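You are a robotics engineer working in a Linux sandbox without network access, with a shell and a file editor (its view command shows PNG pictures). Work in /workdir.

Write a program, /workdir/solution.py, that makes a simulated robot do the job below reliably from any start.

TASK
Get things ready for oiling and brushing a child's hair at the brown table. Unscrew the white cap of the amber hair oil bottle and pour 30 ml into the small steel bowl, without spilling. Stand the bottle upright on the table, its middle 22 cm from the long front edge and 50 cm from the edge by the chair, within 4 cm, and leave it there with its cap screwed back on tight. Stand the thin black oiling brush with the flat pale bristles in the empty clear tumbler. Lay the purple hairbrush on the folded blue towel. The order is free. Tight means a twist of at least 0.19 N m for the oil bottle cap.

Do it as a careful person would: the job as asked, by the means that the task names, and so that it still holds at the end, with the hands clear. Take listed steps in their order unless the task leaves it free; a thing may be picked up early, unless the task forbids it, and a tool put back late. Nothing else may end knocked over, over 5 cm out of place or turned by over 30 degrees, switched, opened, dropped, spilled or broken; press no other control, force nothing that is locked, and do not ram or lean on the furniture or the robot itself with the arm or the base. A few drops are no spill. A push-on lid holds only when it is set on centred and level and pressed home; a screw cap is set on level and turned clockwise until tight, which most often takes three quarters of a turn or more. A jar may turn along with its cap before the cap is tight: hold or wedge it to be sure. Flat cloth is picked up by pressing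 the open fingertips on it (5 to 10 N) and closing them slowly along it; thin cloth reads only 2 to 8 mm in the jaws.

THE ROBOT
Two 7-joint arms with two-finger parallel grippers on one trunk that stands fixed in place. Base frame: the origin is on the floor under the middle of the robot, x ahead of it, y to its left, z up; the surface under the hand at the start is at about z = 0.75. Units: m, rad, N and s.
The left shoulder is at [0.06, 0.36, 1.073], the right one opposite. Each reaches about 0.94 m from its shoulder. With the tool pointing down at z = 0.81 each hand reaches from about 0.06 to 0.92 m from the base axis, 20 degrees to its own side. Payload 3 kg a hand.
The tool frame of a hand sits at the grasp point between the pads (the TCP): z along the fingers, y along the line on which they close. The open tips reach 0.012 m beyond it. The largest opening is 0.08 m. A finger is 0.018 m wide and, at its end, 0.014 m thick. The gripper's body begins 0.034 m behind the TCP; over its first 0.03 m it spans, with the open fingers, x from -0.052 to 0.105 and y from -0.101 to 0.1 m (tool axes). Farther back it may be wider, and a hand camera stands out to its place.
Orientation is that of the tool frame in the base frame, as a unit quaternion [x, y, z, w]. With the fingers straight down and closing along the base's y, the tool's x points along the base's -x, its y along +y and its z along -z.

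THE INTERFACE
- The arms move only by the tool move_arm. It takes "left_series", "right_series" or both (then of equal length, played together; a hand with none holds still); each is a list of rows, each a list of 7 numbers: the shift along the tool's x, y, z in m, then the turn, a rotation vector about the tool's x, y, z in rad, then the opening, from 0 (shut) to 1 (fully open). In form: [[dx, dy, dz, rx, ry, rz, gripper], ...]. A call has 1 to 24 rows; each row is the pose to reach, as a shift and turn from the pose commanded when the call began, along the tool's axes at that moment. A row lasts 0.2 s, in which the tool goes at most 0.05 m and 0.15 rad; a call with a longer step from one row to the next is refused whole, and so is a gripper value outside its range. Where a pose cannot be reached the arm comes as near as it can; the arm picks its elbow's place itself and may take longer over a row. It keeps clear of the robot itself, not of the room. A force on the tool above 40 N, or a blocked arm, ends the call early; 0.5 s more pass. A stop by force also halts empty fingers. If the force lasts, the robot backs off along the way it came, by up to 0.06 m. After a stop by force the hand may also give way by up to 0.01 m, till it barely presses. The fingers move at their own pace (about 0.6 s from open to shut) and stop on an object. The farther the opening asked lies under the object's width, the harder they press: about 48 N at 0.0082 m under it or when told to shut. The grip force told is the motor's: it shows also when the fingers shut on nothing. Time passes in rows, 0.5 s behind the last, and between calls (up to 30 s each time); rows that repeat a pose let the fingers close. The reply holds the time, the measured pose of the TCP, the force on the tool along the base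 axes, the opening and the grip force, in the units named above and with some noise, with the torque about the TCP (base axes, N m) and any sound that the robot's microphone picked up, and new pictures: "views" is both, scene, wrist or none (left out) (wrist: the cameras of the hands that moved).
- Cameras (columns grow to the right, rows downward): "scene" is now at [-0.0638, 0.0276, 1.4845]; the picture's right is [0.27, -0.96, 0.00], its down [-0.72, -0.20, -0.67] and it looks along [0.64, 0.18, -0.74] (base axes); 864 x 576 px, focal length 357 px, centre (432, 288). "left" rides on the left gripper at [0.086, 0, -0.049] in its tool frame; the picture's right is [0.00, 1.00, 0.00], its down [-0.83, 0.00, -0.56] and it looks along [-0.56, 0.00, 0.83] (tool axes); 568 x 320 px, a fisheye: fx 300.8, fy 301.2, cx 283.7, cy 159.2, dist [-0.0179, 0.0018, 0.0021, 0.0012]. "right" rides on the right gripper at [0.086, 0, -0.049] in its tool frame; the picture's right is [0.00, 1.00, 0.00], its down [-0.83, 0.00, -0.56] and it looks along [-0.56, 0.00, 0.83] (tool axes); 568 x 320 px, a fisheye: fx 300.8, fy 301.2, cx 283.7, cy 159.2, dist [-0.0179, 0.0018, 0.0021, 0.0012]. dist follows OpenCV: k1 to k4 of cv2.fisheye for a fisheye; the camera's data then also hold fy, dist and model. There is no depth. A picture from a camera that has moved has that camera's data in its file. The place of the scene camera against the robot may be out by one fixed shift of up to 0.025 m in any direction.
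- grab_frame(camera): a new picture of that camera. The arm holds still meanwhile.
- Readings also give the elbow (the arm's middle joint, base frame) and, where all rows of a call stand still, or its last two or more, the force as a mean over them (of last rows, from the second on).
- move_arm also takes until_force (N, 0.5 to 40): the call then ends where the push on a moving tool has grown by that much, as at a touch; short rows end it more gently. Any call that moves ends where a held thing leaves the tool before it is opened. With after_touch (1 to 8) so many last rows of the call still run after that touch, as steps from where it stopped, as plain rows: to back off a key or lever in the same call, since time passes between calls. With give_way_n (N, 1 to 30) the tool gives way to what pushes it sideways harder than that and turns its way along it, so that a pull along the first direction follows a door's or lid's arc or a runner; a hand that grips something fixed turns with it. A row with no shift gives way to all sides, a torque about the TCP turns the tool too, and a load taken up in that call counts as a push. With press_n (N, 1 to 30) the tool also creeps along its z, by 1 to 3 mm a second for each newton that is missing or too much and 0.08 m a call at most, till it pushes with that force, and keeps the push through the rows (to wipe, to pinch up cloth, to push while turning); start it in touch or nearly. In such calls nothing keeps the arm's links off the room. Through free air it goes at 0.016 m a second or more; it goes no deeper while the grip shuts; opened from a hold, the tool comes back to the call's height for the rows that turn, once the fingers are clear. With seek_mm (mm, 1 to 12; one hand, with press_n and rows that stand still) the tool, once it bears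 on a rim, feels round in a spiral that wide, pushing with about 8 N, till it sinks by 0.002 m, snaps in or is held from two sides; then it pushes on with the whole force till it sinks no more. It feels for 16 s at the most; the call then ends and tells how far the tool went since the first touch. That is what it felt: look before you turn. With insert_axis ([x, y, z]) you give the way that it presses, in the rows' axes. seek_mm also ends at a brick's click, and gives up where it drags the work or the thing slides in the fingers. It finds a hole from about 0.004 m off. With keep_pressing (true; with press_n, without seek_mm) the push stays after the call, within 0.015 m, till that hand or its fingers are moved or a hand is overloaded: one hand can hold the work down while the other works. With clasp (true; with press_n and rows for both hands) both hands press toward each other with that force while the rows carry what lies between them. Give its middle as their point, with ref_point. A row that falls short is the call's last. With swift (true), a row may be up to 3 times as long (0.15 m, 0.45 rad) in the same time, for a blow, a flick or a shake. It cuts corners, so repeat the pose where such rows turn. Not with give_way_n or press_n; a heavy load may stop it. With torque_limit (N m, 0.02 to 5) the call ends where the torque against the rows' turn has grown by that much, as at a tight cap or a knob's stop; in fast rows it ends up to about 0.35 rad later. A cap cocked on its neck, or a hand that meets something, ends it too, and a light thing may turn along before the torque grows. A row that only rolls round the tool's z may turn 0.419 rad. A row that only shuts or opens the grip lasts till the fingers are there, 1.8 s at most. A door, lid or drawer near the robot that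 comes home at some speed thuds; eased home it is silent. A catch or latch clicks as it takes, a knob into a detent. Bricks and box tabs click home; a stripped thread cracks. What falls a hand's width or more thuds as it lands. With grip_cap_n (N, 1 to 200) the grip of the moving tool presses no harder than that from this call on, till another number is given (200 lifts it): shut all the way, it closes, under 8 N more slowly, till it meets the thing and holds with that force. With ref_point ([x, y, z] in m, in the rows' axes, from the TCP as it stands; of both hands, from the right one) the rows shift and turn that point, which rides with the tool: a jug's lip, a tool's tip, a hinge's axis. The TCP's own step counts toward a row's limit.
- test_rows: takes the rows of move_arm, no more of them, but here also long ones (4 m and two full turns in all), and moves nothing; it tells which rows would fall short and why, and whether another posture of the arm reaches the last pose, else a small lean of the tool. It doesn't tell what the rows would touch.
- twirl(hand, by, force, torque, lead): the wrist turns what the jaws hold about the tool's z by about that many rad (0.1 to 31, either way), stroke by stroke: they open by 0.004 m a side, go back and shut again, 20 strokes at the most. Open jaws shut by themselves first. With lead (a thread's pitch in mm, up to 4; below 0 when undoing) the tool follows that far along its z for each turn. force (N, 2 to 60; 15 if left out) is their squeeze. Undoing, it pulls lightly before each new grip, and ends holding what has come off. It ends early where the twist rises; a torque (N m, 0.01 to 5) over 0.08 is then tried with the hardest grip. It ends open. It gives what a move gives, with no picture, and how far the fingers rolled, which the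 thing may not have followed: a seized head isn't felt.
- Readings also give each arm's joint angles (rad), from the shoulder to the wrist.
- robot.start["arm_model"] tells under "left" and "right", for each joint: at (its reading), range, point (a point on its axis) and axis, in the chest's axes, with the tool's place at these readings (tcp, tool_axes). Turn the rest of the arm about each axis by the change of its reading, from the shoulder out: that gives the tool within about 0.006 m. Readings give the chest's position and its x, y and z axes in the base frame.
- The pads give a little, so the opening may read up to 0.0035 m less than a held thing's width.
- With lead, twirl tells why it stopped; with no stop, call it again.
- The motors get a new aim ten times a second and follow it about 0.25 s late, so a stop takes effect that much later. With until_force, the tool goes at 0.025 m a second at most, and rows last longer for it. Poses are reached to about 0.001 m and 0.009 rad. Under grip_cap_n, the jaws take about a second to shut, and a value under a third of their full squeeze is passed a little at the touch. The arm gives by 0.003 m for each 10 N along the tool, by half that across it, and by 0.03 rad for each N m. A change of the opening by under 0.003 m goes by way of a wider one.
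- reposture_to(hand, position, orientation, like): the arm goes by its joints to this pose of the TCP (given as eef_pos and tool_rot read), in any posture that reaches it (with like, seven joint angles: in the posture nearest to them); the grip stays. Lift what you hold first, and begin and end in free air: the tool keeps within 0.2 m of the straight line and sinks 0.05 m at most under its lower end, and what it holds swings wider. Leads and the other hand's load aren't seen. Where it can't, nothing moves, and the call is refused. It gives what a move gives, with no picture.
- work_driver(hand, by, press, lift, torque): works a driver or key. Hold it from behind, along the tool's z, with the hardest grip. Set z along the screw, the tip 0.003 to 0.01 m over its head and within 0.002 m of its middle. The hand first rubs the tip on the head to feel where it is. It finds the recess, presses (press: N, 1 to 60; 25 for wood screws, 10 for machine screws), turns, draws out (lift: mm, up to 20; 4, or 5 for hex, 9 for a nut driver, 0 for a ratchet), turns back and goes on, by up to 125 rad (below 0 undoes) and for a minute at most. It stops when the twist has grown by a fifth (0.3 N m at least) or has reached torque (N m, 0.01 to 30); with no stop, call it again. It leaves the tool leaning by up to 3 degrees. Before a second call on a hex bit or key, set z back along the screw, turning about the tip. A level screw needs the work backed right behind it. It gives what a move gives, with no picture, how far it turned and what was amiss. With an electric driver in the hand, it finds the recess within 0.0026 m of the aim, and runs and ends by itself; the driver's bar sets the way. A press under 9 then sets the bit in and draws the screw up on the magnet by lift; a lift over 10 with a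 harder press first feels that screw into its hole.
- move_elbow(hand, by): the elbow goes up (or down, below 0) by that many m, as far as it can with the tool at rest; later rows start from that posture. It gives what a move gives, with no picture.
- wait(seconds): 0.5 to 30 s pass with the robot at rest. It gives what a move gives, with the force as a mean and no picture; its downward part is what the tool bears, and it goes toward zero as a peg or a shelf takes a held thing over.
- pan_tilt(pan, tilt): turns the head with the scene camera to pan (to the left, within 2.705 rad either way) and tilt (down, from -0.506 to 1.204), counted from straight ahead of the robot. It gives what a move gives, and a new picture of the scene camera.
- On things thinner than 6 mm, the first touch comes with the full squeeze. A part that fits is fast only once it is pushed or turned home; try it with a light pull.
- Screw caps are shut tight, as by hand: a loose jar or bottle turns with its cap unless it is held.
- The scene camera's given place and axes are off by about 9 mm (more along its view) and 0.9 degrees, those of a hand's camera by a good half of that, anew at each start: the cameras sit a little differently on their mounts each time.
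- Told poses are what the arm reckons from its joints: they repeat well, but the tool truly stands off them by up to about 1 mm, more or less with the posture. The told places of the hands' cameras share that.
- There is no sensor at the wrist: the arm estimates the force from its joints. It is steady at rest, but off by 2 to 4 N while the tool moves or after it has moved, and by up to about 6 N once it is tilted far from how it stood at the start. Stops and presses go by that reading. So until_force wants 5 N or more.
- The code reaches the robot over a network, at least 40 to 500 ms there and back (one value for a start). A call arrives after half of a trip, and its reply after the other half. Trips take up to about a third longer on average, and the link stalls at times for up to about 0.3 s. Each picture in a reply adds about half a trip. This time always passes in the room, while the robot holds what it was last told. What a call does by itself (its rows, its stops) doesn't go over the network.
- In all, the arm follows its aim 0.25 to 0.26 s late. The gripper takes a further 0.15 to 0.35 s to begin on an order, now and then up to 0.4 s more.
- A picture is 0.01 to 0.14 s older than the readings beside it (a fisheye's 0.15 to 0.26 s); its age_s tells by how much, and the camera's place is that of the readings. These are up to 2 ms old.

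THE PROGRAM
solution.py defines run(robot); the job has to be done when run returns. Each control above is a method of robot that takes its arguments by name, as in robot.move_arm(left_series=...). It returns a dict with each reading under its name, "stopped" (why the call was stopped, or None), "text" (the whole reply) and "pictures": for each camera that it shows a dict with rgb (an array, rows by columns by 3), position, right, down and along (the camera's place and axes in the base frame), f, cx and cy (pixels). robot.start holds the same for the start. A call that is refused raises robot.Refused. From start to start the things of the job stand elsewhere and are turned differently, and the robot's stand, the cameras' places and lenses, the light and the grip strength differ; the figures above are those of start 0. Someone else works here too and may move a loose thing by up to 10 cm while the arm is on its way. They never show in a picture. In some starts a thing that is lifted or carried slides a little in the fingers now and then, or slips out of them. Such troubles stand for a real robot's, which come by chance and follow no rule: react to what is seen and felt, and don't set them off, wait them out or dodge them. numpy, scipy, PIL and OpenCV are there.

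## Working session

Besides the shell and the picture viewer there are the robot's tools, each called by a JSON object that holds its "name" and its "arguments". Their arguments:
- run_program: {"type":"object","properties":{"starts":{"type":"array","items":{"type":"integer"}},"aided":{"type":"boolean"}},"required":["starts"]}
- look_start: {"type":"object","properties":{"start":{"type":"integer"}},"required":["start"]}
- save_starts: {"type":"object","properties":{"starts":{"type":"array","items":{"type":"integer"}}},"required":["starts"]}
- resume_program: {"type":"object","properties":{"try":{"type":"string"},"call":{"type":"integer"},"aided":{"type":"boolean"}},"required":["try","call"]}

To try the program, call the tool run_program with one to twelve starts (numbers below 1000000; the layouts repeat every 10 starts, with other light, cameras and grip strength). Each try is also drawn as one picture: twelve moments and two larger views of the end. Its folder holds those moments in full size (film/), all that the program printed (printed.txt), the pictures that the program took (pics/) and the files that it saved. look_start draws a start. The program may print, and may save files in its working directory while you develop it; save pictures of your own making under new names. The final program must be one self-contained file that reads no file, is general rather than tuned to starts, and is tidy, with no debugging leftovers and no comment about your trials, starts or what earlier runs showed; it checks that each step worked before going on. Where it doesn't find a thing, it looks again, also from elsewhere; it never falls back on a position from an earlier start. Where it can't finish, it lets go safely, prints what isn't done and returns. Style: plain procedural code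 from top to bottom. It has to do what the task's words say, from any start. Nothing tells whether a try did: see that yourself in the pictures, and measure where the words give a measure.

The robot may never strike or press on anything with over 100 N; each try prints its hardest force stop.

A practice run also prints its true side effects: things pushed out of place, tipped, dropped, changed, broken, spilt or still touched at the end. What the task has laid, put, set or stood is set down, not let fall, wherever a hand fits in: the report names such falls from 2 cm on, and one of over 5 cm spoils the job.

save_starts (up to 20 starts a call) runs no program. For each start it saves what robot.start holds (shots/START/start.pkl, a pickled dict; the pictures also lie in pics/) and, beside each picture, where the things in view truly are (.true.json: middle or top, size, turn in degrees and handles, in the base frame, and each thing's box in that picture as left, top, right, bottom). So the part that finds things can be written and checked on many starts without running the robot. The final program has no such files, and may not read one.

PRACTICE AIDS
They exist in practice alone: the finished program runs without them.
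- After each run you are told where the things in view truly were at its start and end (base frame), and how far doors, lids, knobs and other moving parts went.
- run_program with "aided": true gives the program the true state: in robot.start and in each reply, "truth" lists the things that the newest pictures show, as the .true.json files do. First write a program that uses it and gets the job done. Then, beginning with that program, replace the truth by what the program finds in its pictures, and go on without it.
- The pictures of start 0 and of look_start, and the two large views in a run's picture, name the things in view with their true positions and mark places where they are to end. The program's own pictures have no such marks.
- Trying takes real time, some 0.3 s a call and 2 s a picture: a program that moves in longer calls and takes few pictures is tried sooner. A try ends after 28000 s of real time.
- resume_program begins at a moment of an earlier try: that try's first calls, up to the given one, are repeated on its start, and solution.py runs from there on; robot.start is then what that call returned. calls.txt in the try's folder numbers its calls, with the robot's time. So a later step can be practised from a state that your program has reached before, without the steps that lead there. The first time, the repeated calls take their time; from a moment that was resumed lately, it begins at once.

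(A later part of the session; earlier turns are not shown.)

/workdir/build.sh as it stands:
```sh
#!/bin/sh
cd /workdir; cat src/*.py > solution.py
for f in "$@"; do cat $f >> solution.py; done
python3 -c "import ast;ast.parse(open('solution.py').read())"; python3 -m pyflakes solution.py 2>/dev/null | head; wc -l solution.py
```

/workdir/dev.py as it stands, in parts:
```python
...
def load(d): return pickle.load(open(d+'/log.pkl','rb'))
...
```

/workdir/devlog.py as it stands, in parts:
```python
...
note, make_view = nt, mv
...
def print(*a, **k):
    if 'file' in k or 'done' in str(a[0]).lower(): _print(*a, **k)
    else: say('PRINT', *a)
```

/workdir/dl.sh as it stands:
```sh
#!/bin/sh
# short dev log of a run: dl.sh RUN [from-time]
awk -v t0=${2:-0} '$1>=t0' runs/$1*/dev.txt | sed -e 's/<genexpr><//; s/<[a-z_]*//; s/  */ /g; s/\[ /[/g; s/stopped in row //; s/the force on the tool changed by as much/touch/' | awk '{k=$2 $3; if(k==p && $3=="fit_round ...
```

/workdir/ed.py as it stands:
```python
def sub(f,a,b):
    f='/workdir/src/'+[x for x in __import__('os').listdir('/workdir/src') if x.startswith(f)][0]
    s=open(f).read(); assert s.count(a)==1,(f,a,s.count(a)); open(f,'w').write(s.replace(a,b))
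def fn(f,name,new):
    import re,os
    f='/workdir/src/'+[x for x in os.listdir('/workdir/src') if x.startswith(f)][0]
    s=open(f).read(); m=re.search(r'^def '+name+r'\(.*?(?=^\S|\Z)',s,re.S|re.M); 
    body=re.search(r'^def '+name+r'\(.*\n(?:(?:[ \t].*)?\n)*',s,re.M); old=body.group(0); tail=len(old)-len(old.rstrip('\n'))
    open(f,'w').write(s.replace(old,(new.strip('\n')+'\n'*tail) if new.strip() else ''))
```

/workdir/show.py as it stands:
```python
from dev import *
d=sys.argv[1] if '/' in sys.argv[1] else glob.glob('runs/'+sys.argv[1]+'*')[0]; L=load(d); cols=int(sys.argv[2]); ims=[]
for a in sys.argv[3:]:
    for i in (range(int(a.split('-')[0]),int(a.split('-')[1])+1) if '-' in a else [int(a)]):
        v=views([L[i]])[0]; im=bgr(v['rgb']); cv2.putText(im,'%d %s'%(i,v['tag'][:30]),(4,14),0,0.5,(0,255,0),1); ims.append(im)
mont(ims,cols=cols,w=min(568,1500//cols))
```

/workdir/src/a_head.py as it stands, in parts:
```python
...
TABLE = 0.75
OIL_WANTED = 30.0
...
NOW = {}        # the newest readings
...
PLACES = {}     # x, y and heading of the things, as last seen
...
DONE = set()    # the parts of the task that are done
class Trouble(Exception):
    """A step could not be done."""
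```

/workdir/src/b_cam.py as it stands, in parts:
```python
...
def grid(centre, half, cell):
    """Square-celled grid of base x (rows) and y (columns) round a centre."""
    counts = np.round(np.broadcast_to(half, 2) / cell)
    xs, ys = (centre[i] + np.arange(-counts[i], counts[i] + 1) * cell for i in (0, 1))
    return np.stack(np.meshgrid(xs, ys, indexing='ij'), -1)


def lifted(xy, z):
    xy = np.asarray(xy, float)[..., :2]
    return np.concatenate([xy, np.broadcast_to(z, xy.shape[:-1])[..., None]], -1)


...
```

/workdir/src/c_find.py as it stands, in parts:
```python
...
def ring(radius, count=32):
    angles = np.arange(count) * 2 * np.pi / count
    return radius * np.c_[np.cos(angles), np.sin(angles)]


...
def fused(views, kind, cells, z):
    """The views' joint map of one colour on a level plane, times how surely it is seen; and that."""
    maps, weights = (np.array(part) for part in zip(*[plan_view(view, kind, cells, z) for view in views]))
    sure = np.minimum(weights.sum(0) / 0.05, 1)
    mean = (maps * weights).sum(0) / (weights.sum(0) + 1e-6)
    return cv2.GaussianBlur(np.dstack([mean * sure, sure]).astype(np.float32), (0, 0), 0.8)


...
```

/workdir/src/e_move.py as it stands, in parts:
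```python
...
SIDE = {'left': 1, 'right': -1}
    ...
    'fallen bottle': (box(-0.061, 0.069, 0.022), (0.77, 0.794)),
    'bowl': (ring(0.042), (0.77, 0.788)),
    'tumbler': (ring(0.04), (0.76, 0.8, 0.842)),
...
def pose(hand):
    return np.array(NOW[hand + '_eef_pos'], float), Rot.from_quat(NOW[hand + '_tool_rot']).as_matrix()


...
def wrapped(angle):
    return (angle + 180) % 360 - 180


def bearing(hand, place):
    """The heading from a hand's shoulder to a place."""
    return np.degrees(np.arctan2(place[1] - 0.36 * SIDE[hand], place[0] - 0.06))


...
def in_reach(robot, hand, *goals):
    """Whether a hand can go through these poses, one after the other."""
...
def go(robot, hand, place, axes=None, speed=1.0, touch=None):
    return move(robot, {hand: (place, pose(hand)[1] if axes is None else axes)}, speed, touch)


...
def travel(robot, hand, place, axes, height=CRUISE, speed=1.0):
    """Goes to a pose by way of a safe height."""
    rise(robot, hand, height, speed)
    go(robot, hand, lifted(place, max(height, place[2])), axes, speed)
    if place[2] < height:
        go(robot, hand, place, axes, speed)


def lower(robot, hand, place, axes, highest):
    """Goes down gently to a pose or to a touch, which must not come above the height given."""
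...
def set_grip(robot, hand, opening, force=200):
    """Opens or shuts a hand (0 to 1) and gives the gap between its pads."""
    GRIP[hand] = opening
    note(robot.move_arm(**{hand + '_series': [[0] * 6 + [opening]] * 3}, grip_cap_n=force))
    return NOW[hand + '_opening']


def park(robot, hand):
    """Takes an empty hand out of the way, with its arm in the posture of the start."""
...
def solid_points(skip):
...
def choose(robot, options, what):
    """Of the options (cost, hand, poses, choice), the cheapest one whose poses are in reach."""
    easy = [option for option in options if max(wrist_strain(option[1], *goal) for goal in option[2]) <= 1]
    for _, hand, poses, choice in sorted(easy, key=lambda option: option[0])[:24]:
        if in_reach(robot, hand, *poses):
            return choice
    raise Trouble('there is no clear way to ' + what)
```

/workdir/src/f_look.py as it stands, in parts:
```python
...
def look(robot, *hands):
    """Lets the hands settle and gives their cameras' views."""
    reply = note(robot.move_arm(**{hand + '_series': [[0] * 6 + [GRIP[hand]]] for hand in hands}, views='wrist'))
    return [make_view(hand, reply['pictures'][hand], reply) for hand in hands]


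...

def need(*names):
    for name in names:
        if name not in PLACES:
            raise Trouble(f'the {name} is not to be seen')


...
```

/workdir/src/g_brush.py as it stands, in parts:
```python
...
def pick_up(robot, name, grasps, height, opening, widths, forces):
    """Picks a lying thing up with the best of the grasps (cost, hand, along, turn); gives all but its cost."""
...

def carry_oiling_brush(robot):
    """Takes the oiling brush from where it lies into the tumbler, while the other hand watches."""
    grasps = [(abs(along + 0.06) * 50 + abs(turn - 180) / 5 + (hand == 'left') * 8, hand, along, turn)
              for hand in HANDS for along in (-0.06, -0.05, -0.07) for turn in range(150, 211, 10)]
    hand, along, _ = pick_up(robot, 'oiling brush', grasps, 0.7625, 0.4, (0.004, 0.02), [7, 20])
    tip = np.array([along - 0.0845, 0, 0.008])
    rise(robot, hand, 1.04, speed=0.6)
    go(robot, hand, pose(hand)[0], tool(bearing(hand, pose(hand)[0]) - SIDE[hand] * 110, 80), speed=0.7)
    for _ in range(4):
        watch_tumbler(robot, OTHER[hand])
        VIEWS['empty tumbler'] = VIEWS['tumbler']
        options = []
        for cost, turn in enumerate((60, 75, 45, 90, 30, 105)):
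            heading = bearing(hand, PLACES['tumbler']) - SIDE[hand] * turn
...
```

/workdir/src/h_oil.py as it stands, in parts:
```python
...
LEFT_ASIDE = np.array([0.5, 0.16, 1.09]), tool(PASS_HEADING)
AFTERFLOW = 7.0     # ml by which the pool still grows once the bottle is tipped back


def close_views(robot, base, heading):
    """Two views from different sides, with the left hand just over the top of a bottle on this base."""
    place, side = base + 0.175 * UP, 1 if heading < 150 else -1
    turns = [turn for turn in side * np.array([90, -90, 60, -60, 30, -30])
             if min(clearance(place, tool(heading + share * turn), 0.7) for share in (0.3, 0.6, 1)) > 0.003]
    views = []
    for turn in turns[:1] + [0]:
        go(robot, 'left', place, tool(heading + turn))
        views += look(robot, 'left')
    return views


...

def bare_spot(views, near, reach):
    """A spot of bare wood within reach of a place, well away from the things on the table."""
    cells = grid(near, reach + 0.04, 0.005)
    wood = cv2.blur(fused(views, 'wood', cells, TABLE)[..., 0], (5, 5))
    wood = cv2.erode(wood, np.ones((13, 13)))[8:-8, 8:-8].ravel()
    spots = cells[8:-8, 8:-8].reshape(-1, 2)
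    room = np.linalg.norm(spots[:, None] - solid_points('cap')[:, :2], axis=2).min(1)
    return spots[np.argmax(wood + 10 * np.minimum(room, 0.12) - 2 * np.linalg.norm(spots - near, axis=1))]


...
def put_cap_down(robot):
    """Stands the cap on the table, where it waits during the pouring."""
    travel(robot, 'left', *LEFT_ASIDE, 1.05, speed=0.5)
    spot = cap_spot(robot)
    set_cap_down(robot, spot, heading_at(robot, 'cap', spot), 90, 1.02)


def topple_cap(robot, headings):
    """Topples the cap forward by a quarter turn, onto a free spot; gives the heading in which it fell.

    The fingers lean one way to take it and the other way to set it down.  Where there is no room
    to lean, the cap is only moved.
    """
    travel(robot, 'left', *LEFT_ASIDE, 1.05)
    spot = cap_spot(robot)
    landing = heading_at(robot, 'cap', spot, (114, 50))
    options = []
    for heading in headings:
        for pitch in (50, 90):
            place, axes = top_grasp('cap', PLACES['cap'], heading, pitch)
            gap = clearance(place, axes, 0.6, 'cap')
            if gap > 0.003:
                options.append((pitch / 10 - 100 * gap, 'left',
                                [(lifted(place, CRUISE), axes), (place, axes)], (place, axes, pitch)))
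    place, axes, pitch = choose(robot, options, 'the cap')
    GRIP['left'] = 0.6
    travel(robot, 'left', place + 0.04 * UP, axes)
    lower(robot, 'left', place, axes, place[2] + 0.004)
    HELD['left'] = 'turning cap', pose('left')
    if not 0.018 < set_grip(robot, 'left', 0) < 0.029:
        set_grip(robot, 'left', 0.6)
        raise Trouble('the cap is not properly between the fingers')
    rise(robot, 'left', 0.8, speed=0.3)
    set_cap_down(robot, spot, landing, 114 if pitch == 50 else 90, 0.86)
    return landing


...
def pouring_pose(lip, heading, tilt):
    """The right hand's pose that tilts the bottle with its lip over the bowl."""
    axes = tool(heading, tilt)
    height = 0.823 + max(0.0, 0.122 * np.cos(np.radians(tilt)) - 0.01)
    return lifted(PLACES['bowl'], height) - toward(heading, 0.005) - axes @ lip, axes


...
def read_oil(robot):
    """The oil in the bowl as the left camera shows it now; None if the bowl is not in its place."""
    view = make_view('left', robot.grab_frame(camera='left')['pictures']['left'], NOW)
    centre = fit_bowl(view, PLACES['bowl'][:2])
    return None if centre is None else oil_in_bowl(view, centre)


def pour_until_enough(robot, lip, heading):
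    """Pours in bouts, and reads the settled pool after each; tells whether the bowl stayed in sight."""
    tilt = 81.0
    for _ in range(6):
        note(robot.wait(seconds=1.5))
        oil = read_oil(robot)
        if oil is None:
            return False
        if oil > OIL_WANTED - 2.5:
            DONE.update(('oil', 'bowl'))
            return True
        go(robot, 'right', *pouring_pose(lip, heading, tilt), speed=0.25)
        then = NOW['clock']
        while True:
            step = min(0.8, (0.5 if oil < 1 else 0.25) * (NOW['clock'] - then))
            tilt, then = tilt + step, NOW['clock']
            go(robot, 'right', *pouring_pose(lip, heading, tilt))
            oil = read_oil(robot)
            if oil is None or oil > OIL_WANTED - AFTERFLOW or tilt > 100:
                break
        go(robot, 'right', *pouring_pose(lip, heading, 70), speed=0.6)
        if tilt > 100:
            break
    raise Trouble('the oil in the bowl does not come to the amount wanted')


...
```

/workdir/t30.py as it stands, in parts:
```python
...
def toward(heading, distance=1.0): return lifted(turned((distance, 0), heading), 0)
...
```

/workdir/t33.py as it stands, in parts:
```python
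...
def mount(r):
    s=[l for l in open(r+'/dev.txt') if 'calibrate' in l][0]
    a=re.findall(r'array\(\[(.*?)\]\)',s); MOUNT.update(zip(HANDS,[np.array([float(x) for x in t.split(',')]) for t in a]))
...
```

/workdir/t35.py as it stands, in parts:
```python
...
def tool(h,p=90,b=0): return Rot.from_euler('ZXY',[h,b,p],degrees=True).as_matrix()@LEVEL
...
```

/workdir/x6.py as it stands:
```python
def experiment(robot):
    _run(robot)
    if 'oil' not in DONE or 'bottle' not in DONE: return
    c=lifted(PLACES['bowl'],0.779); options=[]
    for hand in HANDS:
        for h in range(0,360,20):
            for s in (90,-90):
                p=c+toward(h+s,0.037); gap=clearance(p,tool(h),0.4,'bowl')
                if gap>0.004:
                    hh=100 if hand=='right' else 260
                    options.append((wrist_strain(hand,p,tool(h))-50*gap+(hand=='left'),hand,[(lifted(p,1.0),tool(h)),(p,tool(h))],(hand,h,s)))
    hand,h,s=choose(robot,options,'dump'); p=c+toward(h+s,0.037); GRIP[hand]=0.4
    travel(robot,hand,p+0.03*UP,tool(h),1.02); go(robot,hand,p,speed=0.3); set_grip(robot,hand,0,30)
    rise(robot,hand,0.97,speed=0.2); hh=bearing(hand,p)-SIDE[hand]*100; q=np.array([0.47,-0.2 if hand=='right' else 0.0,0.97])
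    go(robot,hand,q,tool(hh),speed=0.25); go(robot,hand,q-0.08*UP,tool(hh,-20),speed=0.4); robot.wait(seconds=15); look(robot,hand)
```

```bash
cd /workdir && cat > e2.py <<'EOF'
from ed import *
# pouring
sub('h', "AFTERFLOW = 7.0     # ml by which the pool still grows once the bottle is tipped back",
 "POUR_BANK = 20      # the pouring hand leans away from the robot, which keeps its wrist within range\n"
 "AFTERFLOW = 0.7     # ml that still arrive once the bottle is tipped back\n"
 "MENISCUS = 5.5      # ml by which a still pool reads too high, as its edge creeps up the wall")
sub('h', "    axes = tool(heading, tilt)\n    height = 0.823", "    axes = tool(heading, tilt, POUR_BANK)\n    height = 0.823")
fn('h', 'pour_until_enough', '''
def pour_bout(robot, lip, heading, tilt, settled):
    """Tilts the bottle slowly on until the bowl holds enough, and tips it back; gives the tilt reached."""
    oil, still = settled, True
    try:
        go(robot, 'right', *pouring_pose(lip, heading, tilt), speed=0.25)
        then = NOW['clock']
        while oil is not None and tilt < 100:
            still = still and abs(oil - settled) < 3
            if oil - MENISCUS * still > OIL_WANTED - AFTERFLOW:
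                break
            tilt += min(0.8, (0.5 if still else 0.25) * (NOW['clock'] - then))
            then = NOW['clock']
            go(robot, 'right', *pouring_pose(lip, heading, tilt))
            oil = read_oil(robot)
    finally:
        go(robot, 'right', *pouring_pose(lip, heading, 70), speed=0.6)
    return tilt


def pour_until_enough(robot, lip, heading):
    """Pours in bouts, and reads the settled pool after each; tells whether the bowl stayed in sight."""
    tilt = 81.0
    for _ in range(6):
        note(robot.wait(seconds=1.5))
        settled = read_oil(robot)
        if settled is None:
            return False
        if settled - MENISCUS > OIL_WANTED - 3:
            DONE.update(('oil', 'bowl'))
            return True
        tilt = pour_bout(robot, lip, heading, tilt, settled)
    raise Trouble('the oil in the bowl does not come to the amount wanted')
''')
sub('h', "def close_views(", '''def left_aside(robot, speed=1.0):
    """Takes the left hand up and out of the right hand's way."""
    place, axes = pose('left')
    if place[2] < 1.0 and not in_reach(robot, 'left', (lifted(place, 1.05), axes)):
        go(robot, 'left', place + toward(90, 0.06))
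    travel(robot, 'left', *LEFT_ASIDE, 1.05, speed)


def close_views(''')
s=open('/workdir/src/h_oil.py').read()
s=s.replace("travel(robot, 'left', *LEFT_ASIDE, 1.05, speed=","left_aside(robot, speed=").replace("travel(robot, 'left', *LEFT_ASIDE, 1.05)","left_aside(robot)")
open('/workdir/src/h_oil.py','w').write(s)
fn('h', 'bare_spot', '')
sub('f', "def need(", '''def bare_spot(views, near, reach, length=0.0):
    """A spot within reach of a place, away from the things, with bare wood round it and so far ahead of it."""
    cells = grid(near, reach + 0.2, 0.005)
    wood = cv2.blur(fused(views, 'wood', cells, TABLE)[..., 0], (5, 5))
    wood = cv2.erode(wood, np.ones((13 + round(length / 0.005), 13)), anchor=(6, 6))[40:-40, 40:-40].ravel()
    spots = cells[40:-40, 40:-40].reshape(-1, 2)
    room = np.linalg.norm(spots[:, None] - solid_points('cap')[:, :2], axis=2).min(1)
    return spots[np.argmax(wood + 10 * np.minimum(room, 0.12) - 2 * np.linalg.norm(spots - near, axis=1))]


def need(''')
sub('e', "'bowl': (ring(0.042), (0.77, 0.788)),", "'bowl': (ring(0.042), (0.77, 0.785)),")
# oiling brush
sub('g', '''def carry_oiling_brush(robot):
    """Takes the oiling brush from where it lies into the tumbler, while the other hand watches."""
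    grasps = [(abs(along + 0.06) * 50 + abs(turn - 180) / 5 + (hand == 'left') * 8, hand, along, turn)
              for hand in HANDS for along in (-0.06, -0.05, -0.07) for turn in range(150, 211, 10)]
    hand, along, _ = pick_up(robot, 'oiling brush', grasps, 0.7625, 0.4, (0.004, 0.02), [7, 20])
''', '''def pick_oiling_brush(robot, hands, turns):
    grasps = [(abs(along + 0.06) * 50 + abs(turn % 180 - 90) / -5 + (hand == 'left') * 8, hand, along, turn)
              for hand in hands for along in (-0.06, -0.05, -0.07) for turn in turns]
    return pick_up(robot, 'oiling brush', grasps, 0.7625, 0.4, (0.004, 0.02), [7, 20])


def shift_oiling_brush(robot):
    """Lays the oiling brush on a bare spot between the arms, pointing ahead, where either hand can take it."""
    travel(robot, 'left', np.array([0.48, 0.08, 1.06]), tool(100), 1.06)
    spot = bare_spot(look(robot, 'left'), (0.43, -0.06), 0.12, 0.13)
    park(robot, 'left')
    hand, along, turn = pick_oiling_brush(robot, HANDS, [*range(-30, 31, 10), *range(150, 211, 10)])
    axes = tool(180 * round(turn / 180))
    travel(robot, hand, lifted(spot, 0.8), axes, speed=0.6)
    lower(robot, hand, lifted(spot, 0.761), axes, 0.78)
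    set_grip(robot, hand, 0.4)
    PLACES['oiling brush'] = np.r_[spot - (along, 0), 0]
    park(robot, hand)


def carry_oiling_brush(robot):
    """Takes the oiling brush from where it lies into the tumbler, while the other hand watches."""
    hands = [hand for hand in HANDS if np.hypot(*from_shoulder(hand, PLACES['tumbler'])) < 0.865]
    try:
        hand, along, _ = pick_oiling_brush(robot, hands, range(150, 211, 10))
    except NoWay:
        shift_oiling_brush(robot)
        hand, along, _ = pick_oiling_brush(robot, hands, range(150, 211, 10))
''')
sub('e', '''def bearing(hand, place):
    """The heading from a hand's shoulder to a place."""
    return np.degrees(np.arctan2(place[1] - 0.36 * SIDE[hand], place[0] - 0.06))''',
'''def from_shoulder(hand, place):
    return place[0] - 0.06, place[1] - 0.36 * SIDE[hand]


def bearing(hand, place):
    """The heading from a hand's shoulder to a place."""
    return np.degrees(np.arctan2(*from_shoulder(hand, place)[::-1]))''')
sub('e', "raise Trouble('there is no clear way to ' + what)", "raise NoWay('there is no clear way to ' + what)")
sub('a', '''    """A step could not be done."""
''', '''    """A step could not be done."""


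class NoWay(Trouble):
    """No hand has a clear way to a place."""
''')
sub('g', "abs(turn % 180 - 90) / -5", "abs(wrapped(2 * turn)) / 10")
EOF
python3 e2.py && grep -n "left_aside\|LEFT_ASIDE" src/*.py | head -20; ./build.sh devlog.py x6.py
```

```text
src/h_oil.py:9:LEFT_ASIDE = np.array([0.5, 0.16, 1.09]), tool(PASS_HEADING)
src/h_oil.py:15:def left_aside(robot, speed=1.0):
src/h_oil.py:20:    travel(robot, 'left', *LEFT_ASIDE, 1.05, speed)
src/h_oil.py:184:    left_aside(robot, speed=0.5)
src/h_oil.py:195:    left_aside(robot)
src/h_oil.py:345:        left_aside(robot)
src/h_oil.py:354:    left_aside(robot, speed=0.6)
src/h_oil.py:383:        left_aside(robot, speed=0.5)
1697 solution.py
```

{"name": "run_program", "arguments": {"starts": [6,8,9], "aided": true}}

```text
start 6: the program ran to its end; ended at 756 s after 591 calls; force stops 0; side effects: oil bowl tipped; spilled 33 ml or g; oil bowl was pushed out of place; oil bowl is still touched; something was spilt; picture: runs/024_start6/film.png
truly, at the start (base frame, m): hair oil bottle middle [0.492, 0.088, 0.811], turned 151.0 degrees; steel oil bowl middle [0.507, -0.214, 0.769], turned -78.0 degrees; table front strip top [0.478, 0.14, 0.75], turned -90.0 degrees; oiling brush middle [0.512, -0.378, 0.754], turned -9.0 degrees; tumbler middle [0.808, 0.182, 0.796], turned -58.0 degrees; hairbrush middle [0.385, -0.143, 0.77], turned -86.0 degrees; folded hand towel middle [0.458, 0.314, 0.777], turned -108.0 degrees; oil bottle cap middle [0.492, 0.088, 0.869], turned 151.0 degrees; hair piece middle [0.66, -0.325, 0.753], its own corners [[0.641, -0.185, 0.753], [0.621, -0.425, 0.753], [0.693, -0.465, 0.753], [0.679, -0.185, 0.753]], 100% lying open; charging plug middle [0.674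, 0.245, 0.753], turned 141.0 degrees; hair band middle [0.725, -0.202, 0.752]; folded notice middle [0.673, 0.444, 0.765], its own corners [[0.59, 0.408, 0.75], [0.61, 0.392, 0.807], [0.711, 0.516, 0.807], [0.691, 0.533, 0.75]], 53% lying open; phone middle [0.746, 0.353, 0.754], turned 141.0 degrees
truly, at the end (base frame, m): hair oil bottle middle [0.567, 0.014, 0.811], turned 151.0 degrees; steel oil bowl middle [0.495, -0.174, 0.894], turned -126.0 degrees; table front strip top [0.478, 0.14, 0.75], turned -90.0 degrees; oiling brush middle [0.512, -0.378, 0.754], turned -9.0 degrees; tumbler middle [0.808, 0.182, 0.796], turned -58.0 degrees; hairbrush middle [0.461, 0.322, 0.825], turned -106.0 degrees; folded hand towel middle [0.458, 0.314, 0.777], turned -108.0 degrees; oil bottle cap middle [0.567, 0.014, 0.869], turned 62.0 degrees; hair piece middle [0.66, -0.325, 0.753], its own corners [[0.641, -0.185, 0.753], [0.621, -0.425, 0.753], [0.693, -0.465, 0.753], [0.679, -0.185, 0.753]], 100% lying open; hair band middle [0.725, -0.202, 0.752]; dressing comb middle [0.72, -0.078, 0.752], turned -19.0 degrees; pin box lid middle [0.828, -0.207, 0.774], turned to -0.0 degrees (shut 0.0, open 115.0); orange hair clip jaw middle [0.789, -0.037, 0.758], turned to -0.0 degrees (shut 0.0, open 26.0); pin box middle [0.828, -0.207, 0.76], turned -33.0 degrees; orange hair clip middle [0.788, -0.035, 0.751], turned -61.0 degrees; section clip jaw middle [0.82, -0.34, 0.758], turned to -0.0 degrees (shut 0.0, open 26.0)
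truly, parts that move: pin box lid turns from 0 (shut) to 115 (open) degrees: -0 at the start, -0 to -0 on the way, -0 at the end; section clip jaw turns from 0 (shut) to 26 (open) degrees: -0 at the start, -0 to -0 on the way, -0 at the end; orange hair clip jaw turns from 0 (shut) to 26 (open) degrees: -0 at the start, -0 to -0 on the way, -0 at the end; card wallet flap turns from 0 (shut) to 170 (open) degrees: -0 at the start, -0 to -0 on the way, -0 at the end; trinket box lid turns from 0 (shut) to 105 (open) degrees: -0 at the start, -0 to -0 on the way, -0 at the end
Not done: the oiling brush is not in the tumbler

start 8: the program ran to its end; ended at 706 s after 440 calls; force stops 0; side effects: oil bowl tipped; spilled 31 ml or g; oil bowl was pushed out of place; oil bowl is still touched; something was spilt; picture: runs/024_start8/film.png
truly, at the start (base frame, m): hair oil bottle middle [0.537, -0.007, 0.811], turned -4.0 degrees; steel oil bowl middle [0.331, -0.27, 0.769], turned 73.0 degrees; table front strip top [0.428, 0.14, 0.75], turned -90.0 degrees; oiling brush middle [0.498, -0.328, 0.754], turned 67.0 degrees; tumbler middle [0.716, 0.161, 0.796], turned 5.0 degrees; hairbrush middle [0.384, -0.011, 0.77], turned -77.0 degrees; folded hand towel middle [0.402, 0.279, 0.777], turned 66.0 degrees; oil bottle cap middle [0.537, -0.007, 0.869], turned -4.0 degrees; charging plug middle [0.624, 0.245, 0.753], turned 141.0 degrees; phone middle [0.696, 0.352, 0.754], turned 141.0 degrees; folded notice middle [0.624, 0.443, 0.765], its own corners [[0.54, 0.408, 0.75], [0.56, 0.392, 0.807], [0.661, 0.516, 0.807], [0.641, 0.532, 0.75]], 53% lying open; hair piece middle [0.61, -0.325, 0.753], its own corners [[0.591, -0.185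, 0.753], [0.571, -0.425, 0.753], [0.643, -0.465, 0.753], [0.629, -0.185, 0.753]], 100% lying open; charging cable middle [0.801, 0.127, 0.762]; section clip jaw middle [0.77, -0.34, 0.758], turned to -0.0 degrees (shut 0.0, open 26.0); hair band middle [0.675, -0.203, 0.752]; talc bottle cap middle [0.922, -0.203, 0.889], turned -36.0 degrees
truly, at the end (base frame, m): hair oil bottle middle [0.52, 0.011, 0.811], turned -3.0 degrees; steel oil bowl middle [0.492, -0.168, 0.898], turned 101.0 degrees; table front strip top [0.428, 0.14, 0.75], turned -90.0 degrees; oiling brush middle [0.712, 0.183, 0.832], turned -78.0 degrees; tumbler middle [0.716, 0.161, 0.796], turned 5.0 degrees; hairbrush middle [0.408, 0.279, 0.825], turned -113.0 degrees; folded hand towel middle [0.402, 0.279, 0.777], turned 66.0 degrees; oil bottle cap middle [0.52, 0.011, 0.869], turned 110.0 degrees; hair piece middle [0.61, -0.325, 0.753], its own corners [[0.591, -0.185, 0.753], [0.571, -0.425, 0.753], [0.643, -0.465, 0.753], [0.629, -0.185, 0.753]], 100% lying open; hair band middle [0.675, -0.203, 0.752]; dressing comb middle [0.67, -0.078, 0.752], turned -20.0 degrees; pin box lid middle [0.778, -0.208, 0.774], turned to -0.0 degrees (shut 0.0, open 115.0); pin box middle [0.778, -0.207, 0.76], turned -34.0 degrees; orange hair clip jaw middle [0.739, -0.037, 0.758], turned to -0.0 degrees (shut 0.0, open 26.0); orange hair clip middle [0.738, -0.035, 0.751], turned -61.0 degrees; section clip jaw middle [0.77, -0.34, 0.758], turned to -0.0 degrees (shut 0.0, open 26.0)
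truly, parts that move: section clip jaw turns from 0 (shut) to 26 (open) degrees: -0 at the start, -0 to -0 on the way, -0 at the end; pin box lid turns from 0 (shut) to 115 (open) degrees: -0 at the start, -0 to -0 on the way, -0 at the end; card wallet flap turns from 0 (shut) to 170 (open) degrees: -0 at the start, -0 to -0 on the way, -0 at the end; orange hair clip jaw turns from 0 (shut) to 26 (open) degrees: -0 at the start, -0 to -0 on the way, -0 at the end; trinket box lid turns from 0 (shut) to 105 (open) degrees: -0 at the start, -0 to -0 on the way, -0 at the end; radio tuning knob turns from 0 (shut) to 270 (open) degrees: 0 at the start, 0 to 0 on the way, 0 at the end; radio volume knob turns from 0 (shut) to 270 (open) degrees: 0 at the start, 0 to 0 on the way, 0 at the end; sticker booklet cover turns from 0 (shut) to 180 (open) degrees: -0 at the start, -0 to -0 on the way, -0 at the end
All done.

start 9: the program ran to its end; ended at 1880 s after 893 calls; force stops 0; side effects: oil tipped; picture: runs/024_start9/film.png
truly, at the start (base frame, m): hair oil bottle middle [0.581, 0.13, 0.811], turned -36.0 degrees; steel oil bowl middle [0.53, -0.07, 0.769], turned -90.0 degrees; table front strip top [0.478, 0.19, 0.75], turned -90.0 degrees; oiling brush middle [0.41, -0.18, 0.754], turned -177.0 degrees; tumbler middle [0.699, 0.231, 0.796], turned 17.0 degrees; hairbrush middle [0.392, 0.032, 0.77], turned 81.0 degrees; folded hand towel middle [0.49, 0.33, 0.777], turned -90.0 degrees; oil bottle cap middle [0.581, 0.13, 0.869], turned -36.0 degrees; folded notice middle [0.674, 0.493, 0.765], its own corners [[0.59, 0.458, 0.75], [0.61, 0.442, 0.807], [0.711, 0.566, 0.807], [0.691, 0.582, 0.75]], 53% lying open; charging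 plug middle [0.674, 0.295, 0.753], turned 141.0 degrees; phone middle [0.746, 0.402, 0.754], turned 141.0 degrees; hair band middle [0.725, -0.153, 0.752]; dressing comb middle [0.72, -0.028, 0.752], turned -20.0 degrees; hair piece middle [0.66, -0.275, 0.753], its own corners [[0.641, -0.135, 0.753], [0.621, -0.375, 0.753], [0.693, -0.415, 0.753], [0.679, -0.135, 0.753]], 100% lying open; pin box lid middle [0.828, -0.158, 0.774], turned to -0.0 degrees (shut 0.0, open 115.0); orange hair clip jaw middle [0.789, 0.013, 0.758], turned to -0.0 degrees (shut 0.0, open 26.0)
truly, at the end (base frame, m): hair oil bottle middle [0.436, 0.049, 0.772], turned 36.0 degrees; steel oil bowl middle [0.53, -0.07, 0.769], turned -90.0 degrees; table front strip top [0.478, 0.19, 0.75], turned -90.0 degrees; oiling brush middle [0.408, -0.178, 0.754], turned -174.0 degrees; tumbler middle [0.699, 0.231, 0.796], turned 17.0 degrees; hairbrush middle [0.492, 0.316, 0.825], turned 90.0 degrees; folded hand towel middle [0.49, 0.33, 0.777], turned -90.0 degrees; folded notice middle [0.674, 0.493, 0.765], its own corners [[0.59, 0.458, 0.75], [0.61, 0.442, 0.807], [0.711, 0.566, 0.807], [0.691, 0.582, 0.75]], 53% lying open; hair piece middle [0.66, -0.275, 0.753], its own corners [[0.641, -0.135, 0.753], [0.621, -0.375, 0.753], [0.693, -0.415, 0.753], [0.679, -0.135, 0.753]], 100% lying open; charging plug middle [0.674, 0.295, 0.753], turned 141.0 degrees
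truly, parts that move: pin box lid turns from 0 (shut) to 115 (open) degrees: -0 at the start, -0 to -0 on the way, -0 at the end; orange hair clip jaw turns from 0 (shut) to 26 (open) degrees: -0 at the start, -0 to -0 on the way, -0 at the end; section clip jaw turns from 0 (shut) to 26 (open) degrees: -0 at the start, -0 to -0 on the way, -0 at the end; card wallet flap turns from 0 (shut) to 170 (open) degrees: -0 at the start, -0 to -0 on the way, -0 at the end
Not done: the oiling brush is not in the tumbler; the cap is not screwed on; the bottle is not on its place
```

```bash
cd /workdir
cat > tr.sh <<'EOF'
#!/bin/sh
# troubles and oil readings of a run
W=150 ./dl.sh $1 ${2:-0} | grep -E "PRINT|SOUND|read_oil" | awk '!/read_oil [a-z_]* 0.0/' | sed -e 's/ read_oil [a-z_]*//; s/PRINT Trouble//; s/; the commanded pose.*//; s/ tilt /@/; s/#[0-9]* //' | awk '{t=$1; $1=""; if($0==p){n++} else {if(n)printf "(x%d) ",n+1; n=0; printf "| %s%s ",($0~/@/?"":t),$0}; p=$0} END{print ""}'
EOF
chmod +x tr.sh; for s in 6 8 9; do echo == $s; ./tr.sh 024_start$s; done
```

```text
== 6
| 101.9 : the oiling brush is no longer to be seen |  1.6@88.5 |  2.4@89.3 |  2.8@89.4 |  4.8@90.0 |  6.4@90.5 |  10.6@90.4 |  14.5@90.4 |  16.4@91.0 |  18.8@91.1 |  19.1@91.0 |  20.3@91.6 |  21.6@92.1 |  21.6@91.6 |  22.0@92.2 |  22.0@92.3 |  23.3@92.8 |  24.7@92.7 |  23.8@93.1 |  25.1@93.1 (x2) |  26.5@93.8 |  26.5@94.4 |  27.4@93.8 |  28.3@94.4 |  28.8@94.4 |  29.2@94.4 |  30.2@95.0 |  36.0@70.1 | 461.1 : the oiling brush is no longer to be seen 
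== 8
|  2.0@89.3 |  3.9@89.2 |  6.6@89.3 |  10.6@89.9 |  14.5@89.9 |  15.7@90.4 |  17.2@90.4 |  18.0@90.6 |  20.3@91.1 |  21.2@91.1 |  22.9@91.7 |  21.6@91.7 |  22.5@92.6 |  24.2@92.6 |  24.7@92.6 |  25.1@93.2 |  26.5@93.1 |  26.9@93.3 |  27.8@93.8 |  28.3@93.8 |  28.3@93.7 |  28.8@94.8 |  30.6@94.8 |  36.0@69.8 | 358.0 : 1 (left hand): the held thing left the tool 
== 9
| 76.0 : 1 (left hand): the held thing left the tool | 177.3 : there is no clear way to look into the tumbler | 323.4 : the top of the bottle is not to be made out (x3) | 353.0 while letting go: the top of the bottle is not to be made out | 472.9 : the oiling brush is no longer to be seen |  2.7@88.4 |  6.1@88.9 |  14.9@88.9 |  18.8@89.8 |  22.9@90.1 |  23.3@90.6 |  26.0@91.1 |  26.9@91.2 |  28.3@92.2 |  29.2@92.2 |  30.2@92.7 |  36.0@70.1 | 748.6 : the cap does not stand upright (x3) | 859.9 : the bottle is still open | 885.0 : the cap does not stand upright (x3) | 993.0 while letting go: the bottle is still open | 1114.9 : the oiling brush is no longer to be seen | 1186.2 : the top of the bottle is not to be made out | 1247.9 : the oiling brush is no longer to be seen | 1370.8 : the cap does not stand upright (x3) | 1480.8 : the bottle is still open | 1505.6 : the cap does not stand upright (x3) | 1613.5 while letting go: the bottle is still open | 1635.2 while letting go: the top of the bottle is not to be made out | 1697.2 : the oiling brush is no longer to be seen | 1746.3 : the bottle is not to be seen | 1815.2 : the oiling brush is no longer to be seen | 1862.7 : the bottle is not to be seen 
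```

View /workdir/runs/024_start9/film.png

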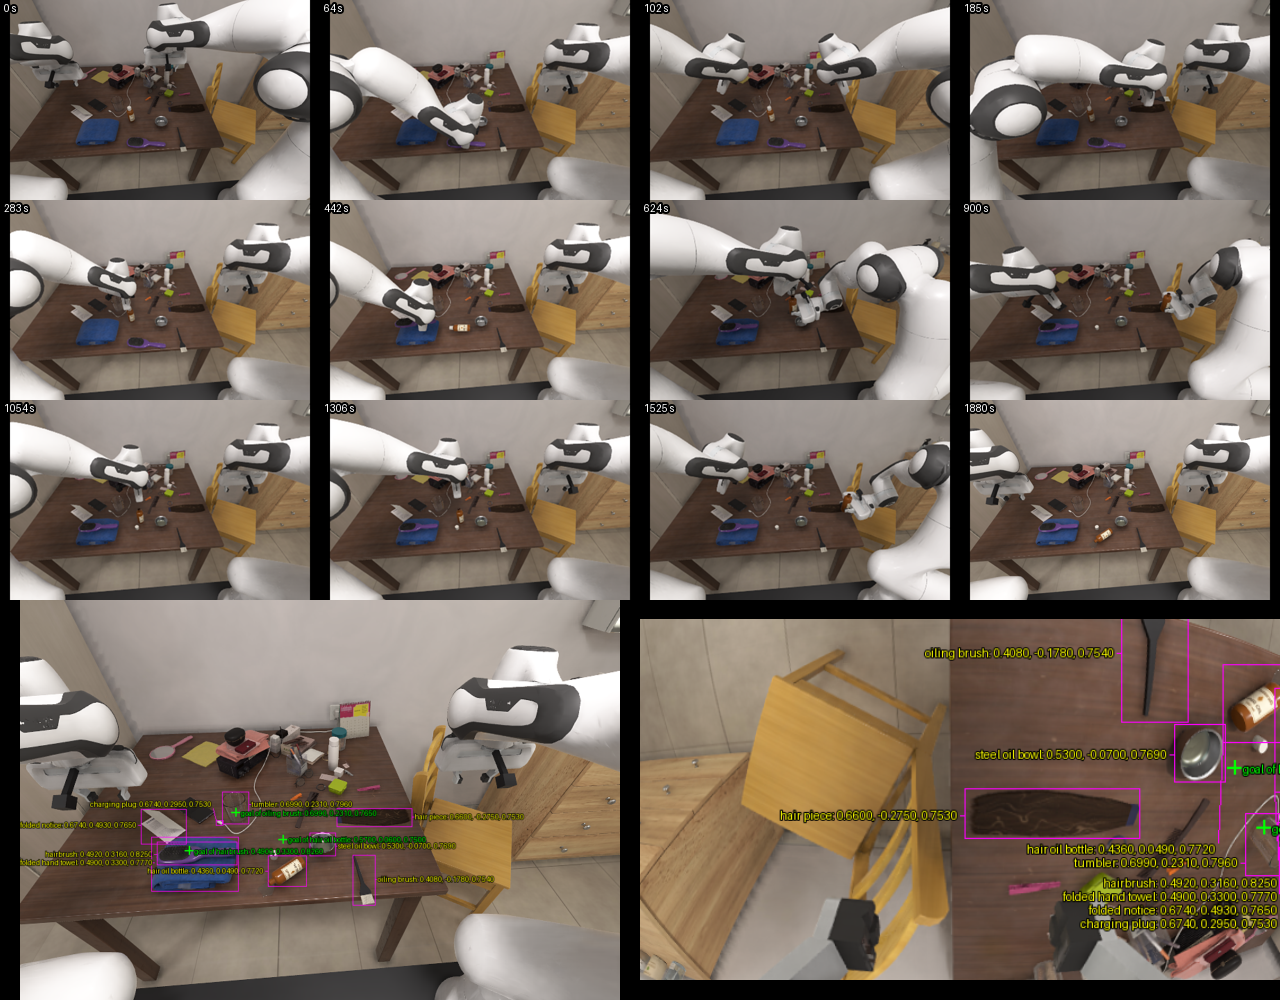

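```bash
cd /workdir && ls -la --time-style=full-iso runs/024_start*/dev.txt runs/019_start*/dev.txt | awk '{print $7,$9}'; W=150 ./dl.sh 024_start6 88 | head -7; echo; W=150 ./dl.sh 024_start9 130 | grep -v "match find" | awk '$1<475' | cut -c1-150; W=150 ./dl.sh 024_start9 725 | awk '$1<750'
```

```text
00:54:26.162255264 runs/019_start3/dev.txt
00:52:46.968504147 runs/019_start4/dev.txt
00:52:16.058679229 runs/019_start5/dev.txt
03:17:25.662504303 runs/024_start6/dev.txt
03:12:43.362493986 runs/024_start8/dev.txt
03:45:53.077183206 runs/024_start9/dev.txt
 91.5 #15 bare_spot shift_oiling_brush [0.43 -0.06] 
 95.3 #15 choose pick_up the oiling brush ('right', -0.06, 0) of 84 
 101.9 #16 match look_again oiling brush [0.452 -0.238 22.5 ] 0.34 err [-60. 140.] 32 
 101.9 PRINT Trouble: the oiling brush is no longer to be seen
 101.9 TROUBLE the oiling brush is no longer to be seen
 138.8 #26 match find table [0.568 0.012 0. ] 0.72 
 138.8 #26 match find tumbler [0.807 0.182 0. ] 0.82 err [-1. 0.] 58 cpu 3.0

 146.8 #22 match look_again oiling brush [0.409 -0.177 184.1667] 0.41 err [-1. 3.] 1 
 149.7 #23 match look_again oiling brush [0.41 -0.177 185. ] 0.46 err [-0. 3.] 2 
 157.4 #23 lower pick_up False z 0.7629 aim 0.7625 
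 160.9 #23 set_grip pick_up left 0.00 -> 0.0125 6.4N 
 162.4 #23 set_grip pick_up left 0.00 -> 0.0120 18.0N 
 177.3 PRINT Trouble: there is no clear way to look into the tumbler
 177.3 TROUBLE there is no clear way to look into the tumbler
 201.6 #23 lower put_back False z 0.7627 aim 0.7609 
 252.1 #33 choose heading_at the bottle 100 of 13 
 272.6 #34 match look_again bottle [0.576 0.135 0. ] 0.93 err [-5. 5.] 36 
 275.2 #35 match look_again bottle [0.575 0.136 0. ] 0.75 err [-6. 6.] 36 
 284.6 #37 fit_round fit_bottle [0.5752 0.1354 0.872 ] tilt [-0. -0.] q 0.36 err [-5.8 5.4 3. ] 
 291.6 #37 lower grip_top False z 0.8753 aim 0.8760 
 293.5 #37 set_grip grip_top left 0.00 -> 0.0243 35.0N 
 310.6 #37 set_grip pass_bottle right 0.00 -> 0.0402 35.4N 
 323.4 PRINT Trouble: the top of the bottle is not to be made out
 333.3 PRINT Trouble: the top of the bottle is not to be made out
 343.1 PRINT Trouble: the top of the bottle is not to be made out
 343.1 TROUBLE the top of the bottle is not to be made out
 353.0 PRINT Trouble while letting go: the top of the bottle is not to be made out
 396.9 #55 choose pick_up the hairbrush ('left', -0.065, 0) of 8 
 421.4 #56 match look_again hairbrush [0.385 0.034 78. ] 0.84 err [-4. 4.] 0 
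 424.5 #57 match look_again hairbrush [0.385 0.035 78. ] 0.92 err [-4. 5.] 0 
 432.1 #57 lower pick_up False z 0.7655 aim 0.7655 
 434.2 #57 set_grip pick_up left 0.00 -> 0.0283 35.6N 
 437.6 #57 choose carry_hairbrush the towel 0 of 2 
 443.6 #58 towel_misfit carry_hairbrush 0.00127 
 451.4 STOP lower 24 (left hand): the force on the tool changed by as muc [] [0.4903, 0.2544, 0.8205] [0.4497, -0.42, 1.1006]
 451.4 #58 lower carry_hairbrush True z 0.8205 aim 0.8000 
 457.9 #59 match look_again towel [0.498 0.35 91.6667] 0.70 err [8. 20.] -178 
 459.3 #60 match look_again hairbrush [0.488 0.315 90. ] 0.87 err [-4. -1.] 0 
 464.8 #60 choose pick_up the oiling brush ('left', -0.06, 180) of 21 
 472.9 #61 match look_again oiling brush [0.405 -0.175 185.8333] 0.40 err [-3. 3.] -0 
 472.9 PRINT Trouble: the oiling brush is no longer to be seen
 472.9 TROUBLE the oiling brush is no longer to be seen
 731.3 #100 choose heading_at the cap 60 of 13 
 736.3 #101 match look_again cap [0.508 0.095 0. ] 1.00 err [-1. 4.] -111 
 739.1 #102 match look_again cap [0.507 0.099 0. ] 1.00 err [-2. 8.] -111 
 748.6 #104 fit_loose_cap inspect_cap (array([0.508 , 0.098 , 0.7625]), 'upright', None) err [-1. 7.] -111 
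 748.6 #104 fit_round fetch_cap [0.5074 0.0978 0.7626] tilt [0. 0.] q 0.36 err [-1.6 6.8 1.6] 
 748.6 PRINT Trouble: the cap does not stand upright
```

```bash
cd /workdir && grep calibrate runs/024_start9/dev.txt | cut -c1-220; python3 -c "
import numpy as np; print(np.load('runs/007_start9/mount.npy').round(4))"; W=110 ./dl.sh 024_start9 0 | head -12;  python3 show.py 024_start9 3 0 2 1 22 23 38 39 103 104; cp v/a.png v/b.png; python3 show.py 024_start6 2 15 16
```

```text
  33.4 #9 calibrate survey True {'left': array([-0.0091, -0.0089, -0.0008, -0.0227,  0.0061, -0.0016]), 'right': array([-0.0015, -0.    , -0.0027,  0.0041, -0.0023, -0.0067])} cpu 3.5
[[-0.0021 -0.0035  0.0059 -0.0101 -0.0042 -0.0017]
 [-0.0019  0.0001 -0.0026  0.0029  0.0003 -0.0094]]
 33.4 #9 calibrate survey True {'left': array([-0.0091, -0.0089, -0.0008, -0.0227, 0.0061, -0.0016]), 'right':
 33.4 #9 match find table [0.568 0.062 0. ] 0.59 
 33.4 #9 match find towel [0.486 0.32 91.6667] 0.74 err [-4. -10.] -178 
 33.4 #9 match find hairbrush [0.391 0.029 82. ] 0.80 err [-1. -3.] 1 cpu 2.8
 33.4 #9 match find hairbrush [0.386 0.016 83. ] 0.30 err [-6. -16.] 2 cpu 2.7
 33.4 #9 match find hairbrush [0.379 0.004 85. ] 0.20 err [-13. -28.] 4 cpu 2.7
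 33.4 #9 match find tumbler [0.699 0.233 0. ] 0.70 err [0. 2.] -17 cpu 2.7
 33.4 #9 match find oiling brush [0.41 -0.18 183.3333] 0.72 err [-0. 0.] 0 cpu 2.8
 33.4 #9 match find bowl [0.531 -0.072 0. ] 0.82 err [1. -2.] 90 
 33.4 #9 match find bottle [0.577 0.13 0. ] 0.66 err [-4. 0.] 36 
 33.4 #9 choose pick_up the hairbrush ('left', -0.05, 0) of 10 
 61.0 #10 match look_again hairbrush [0.389 0.036 81. ] 0.89 err [-3. 4.] 0 
```

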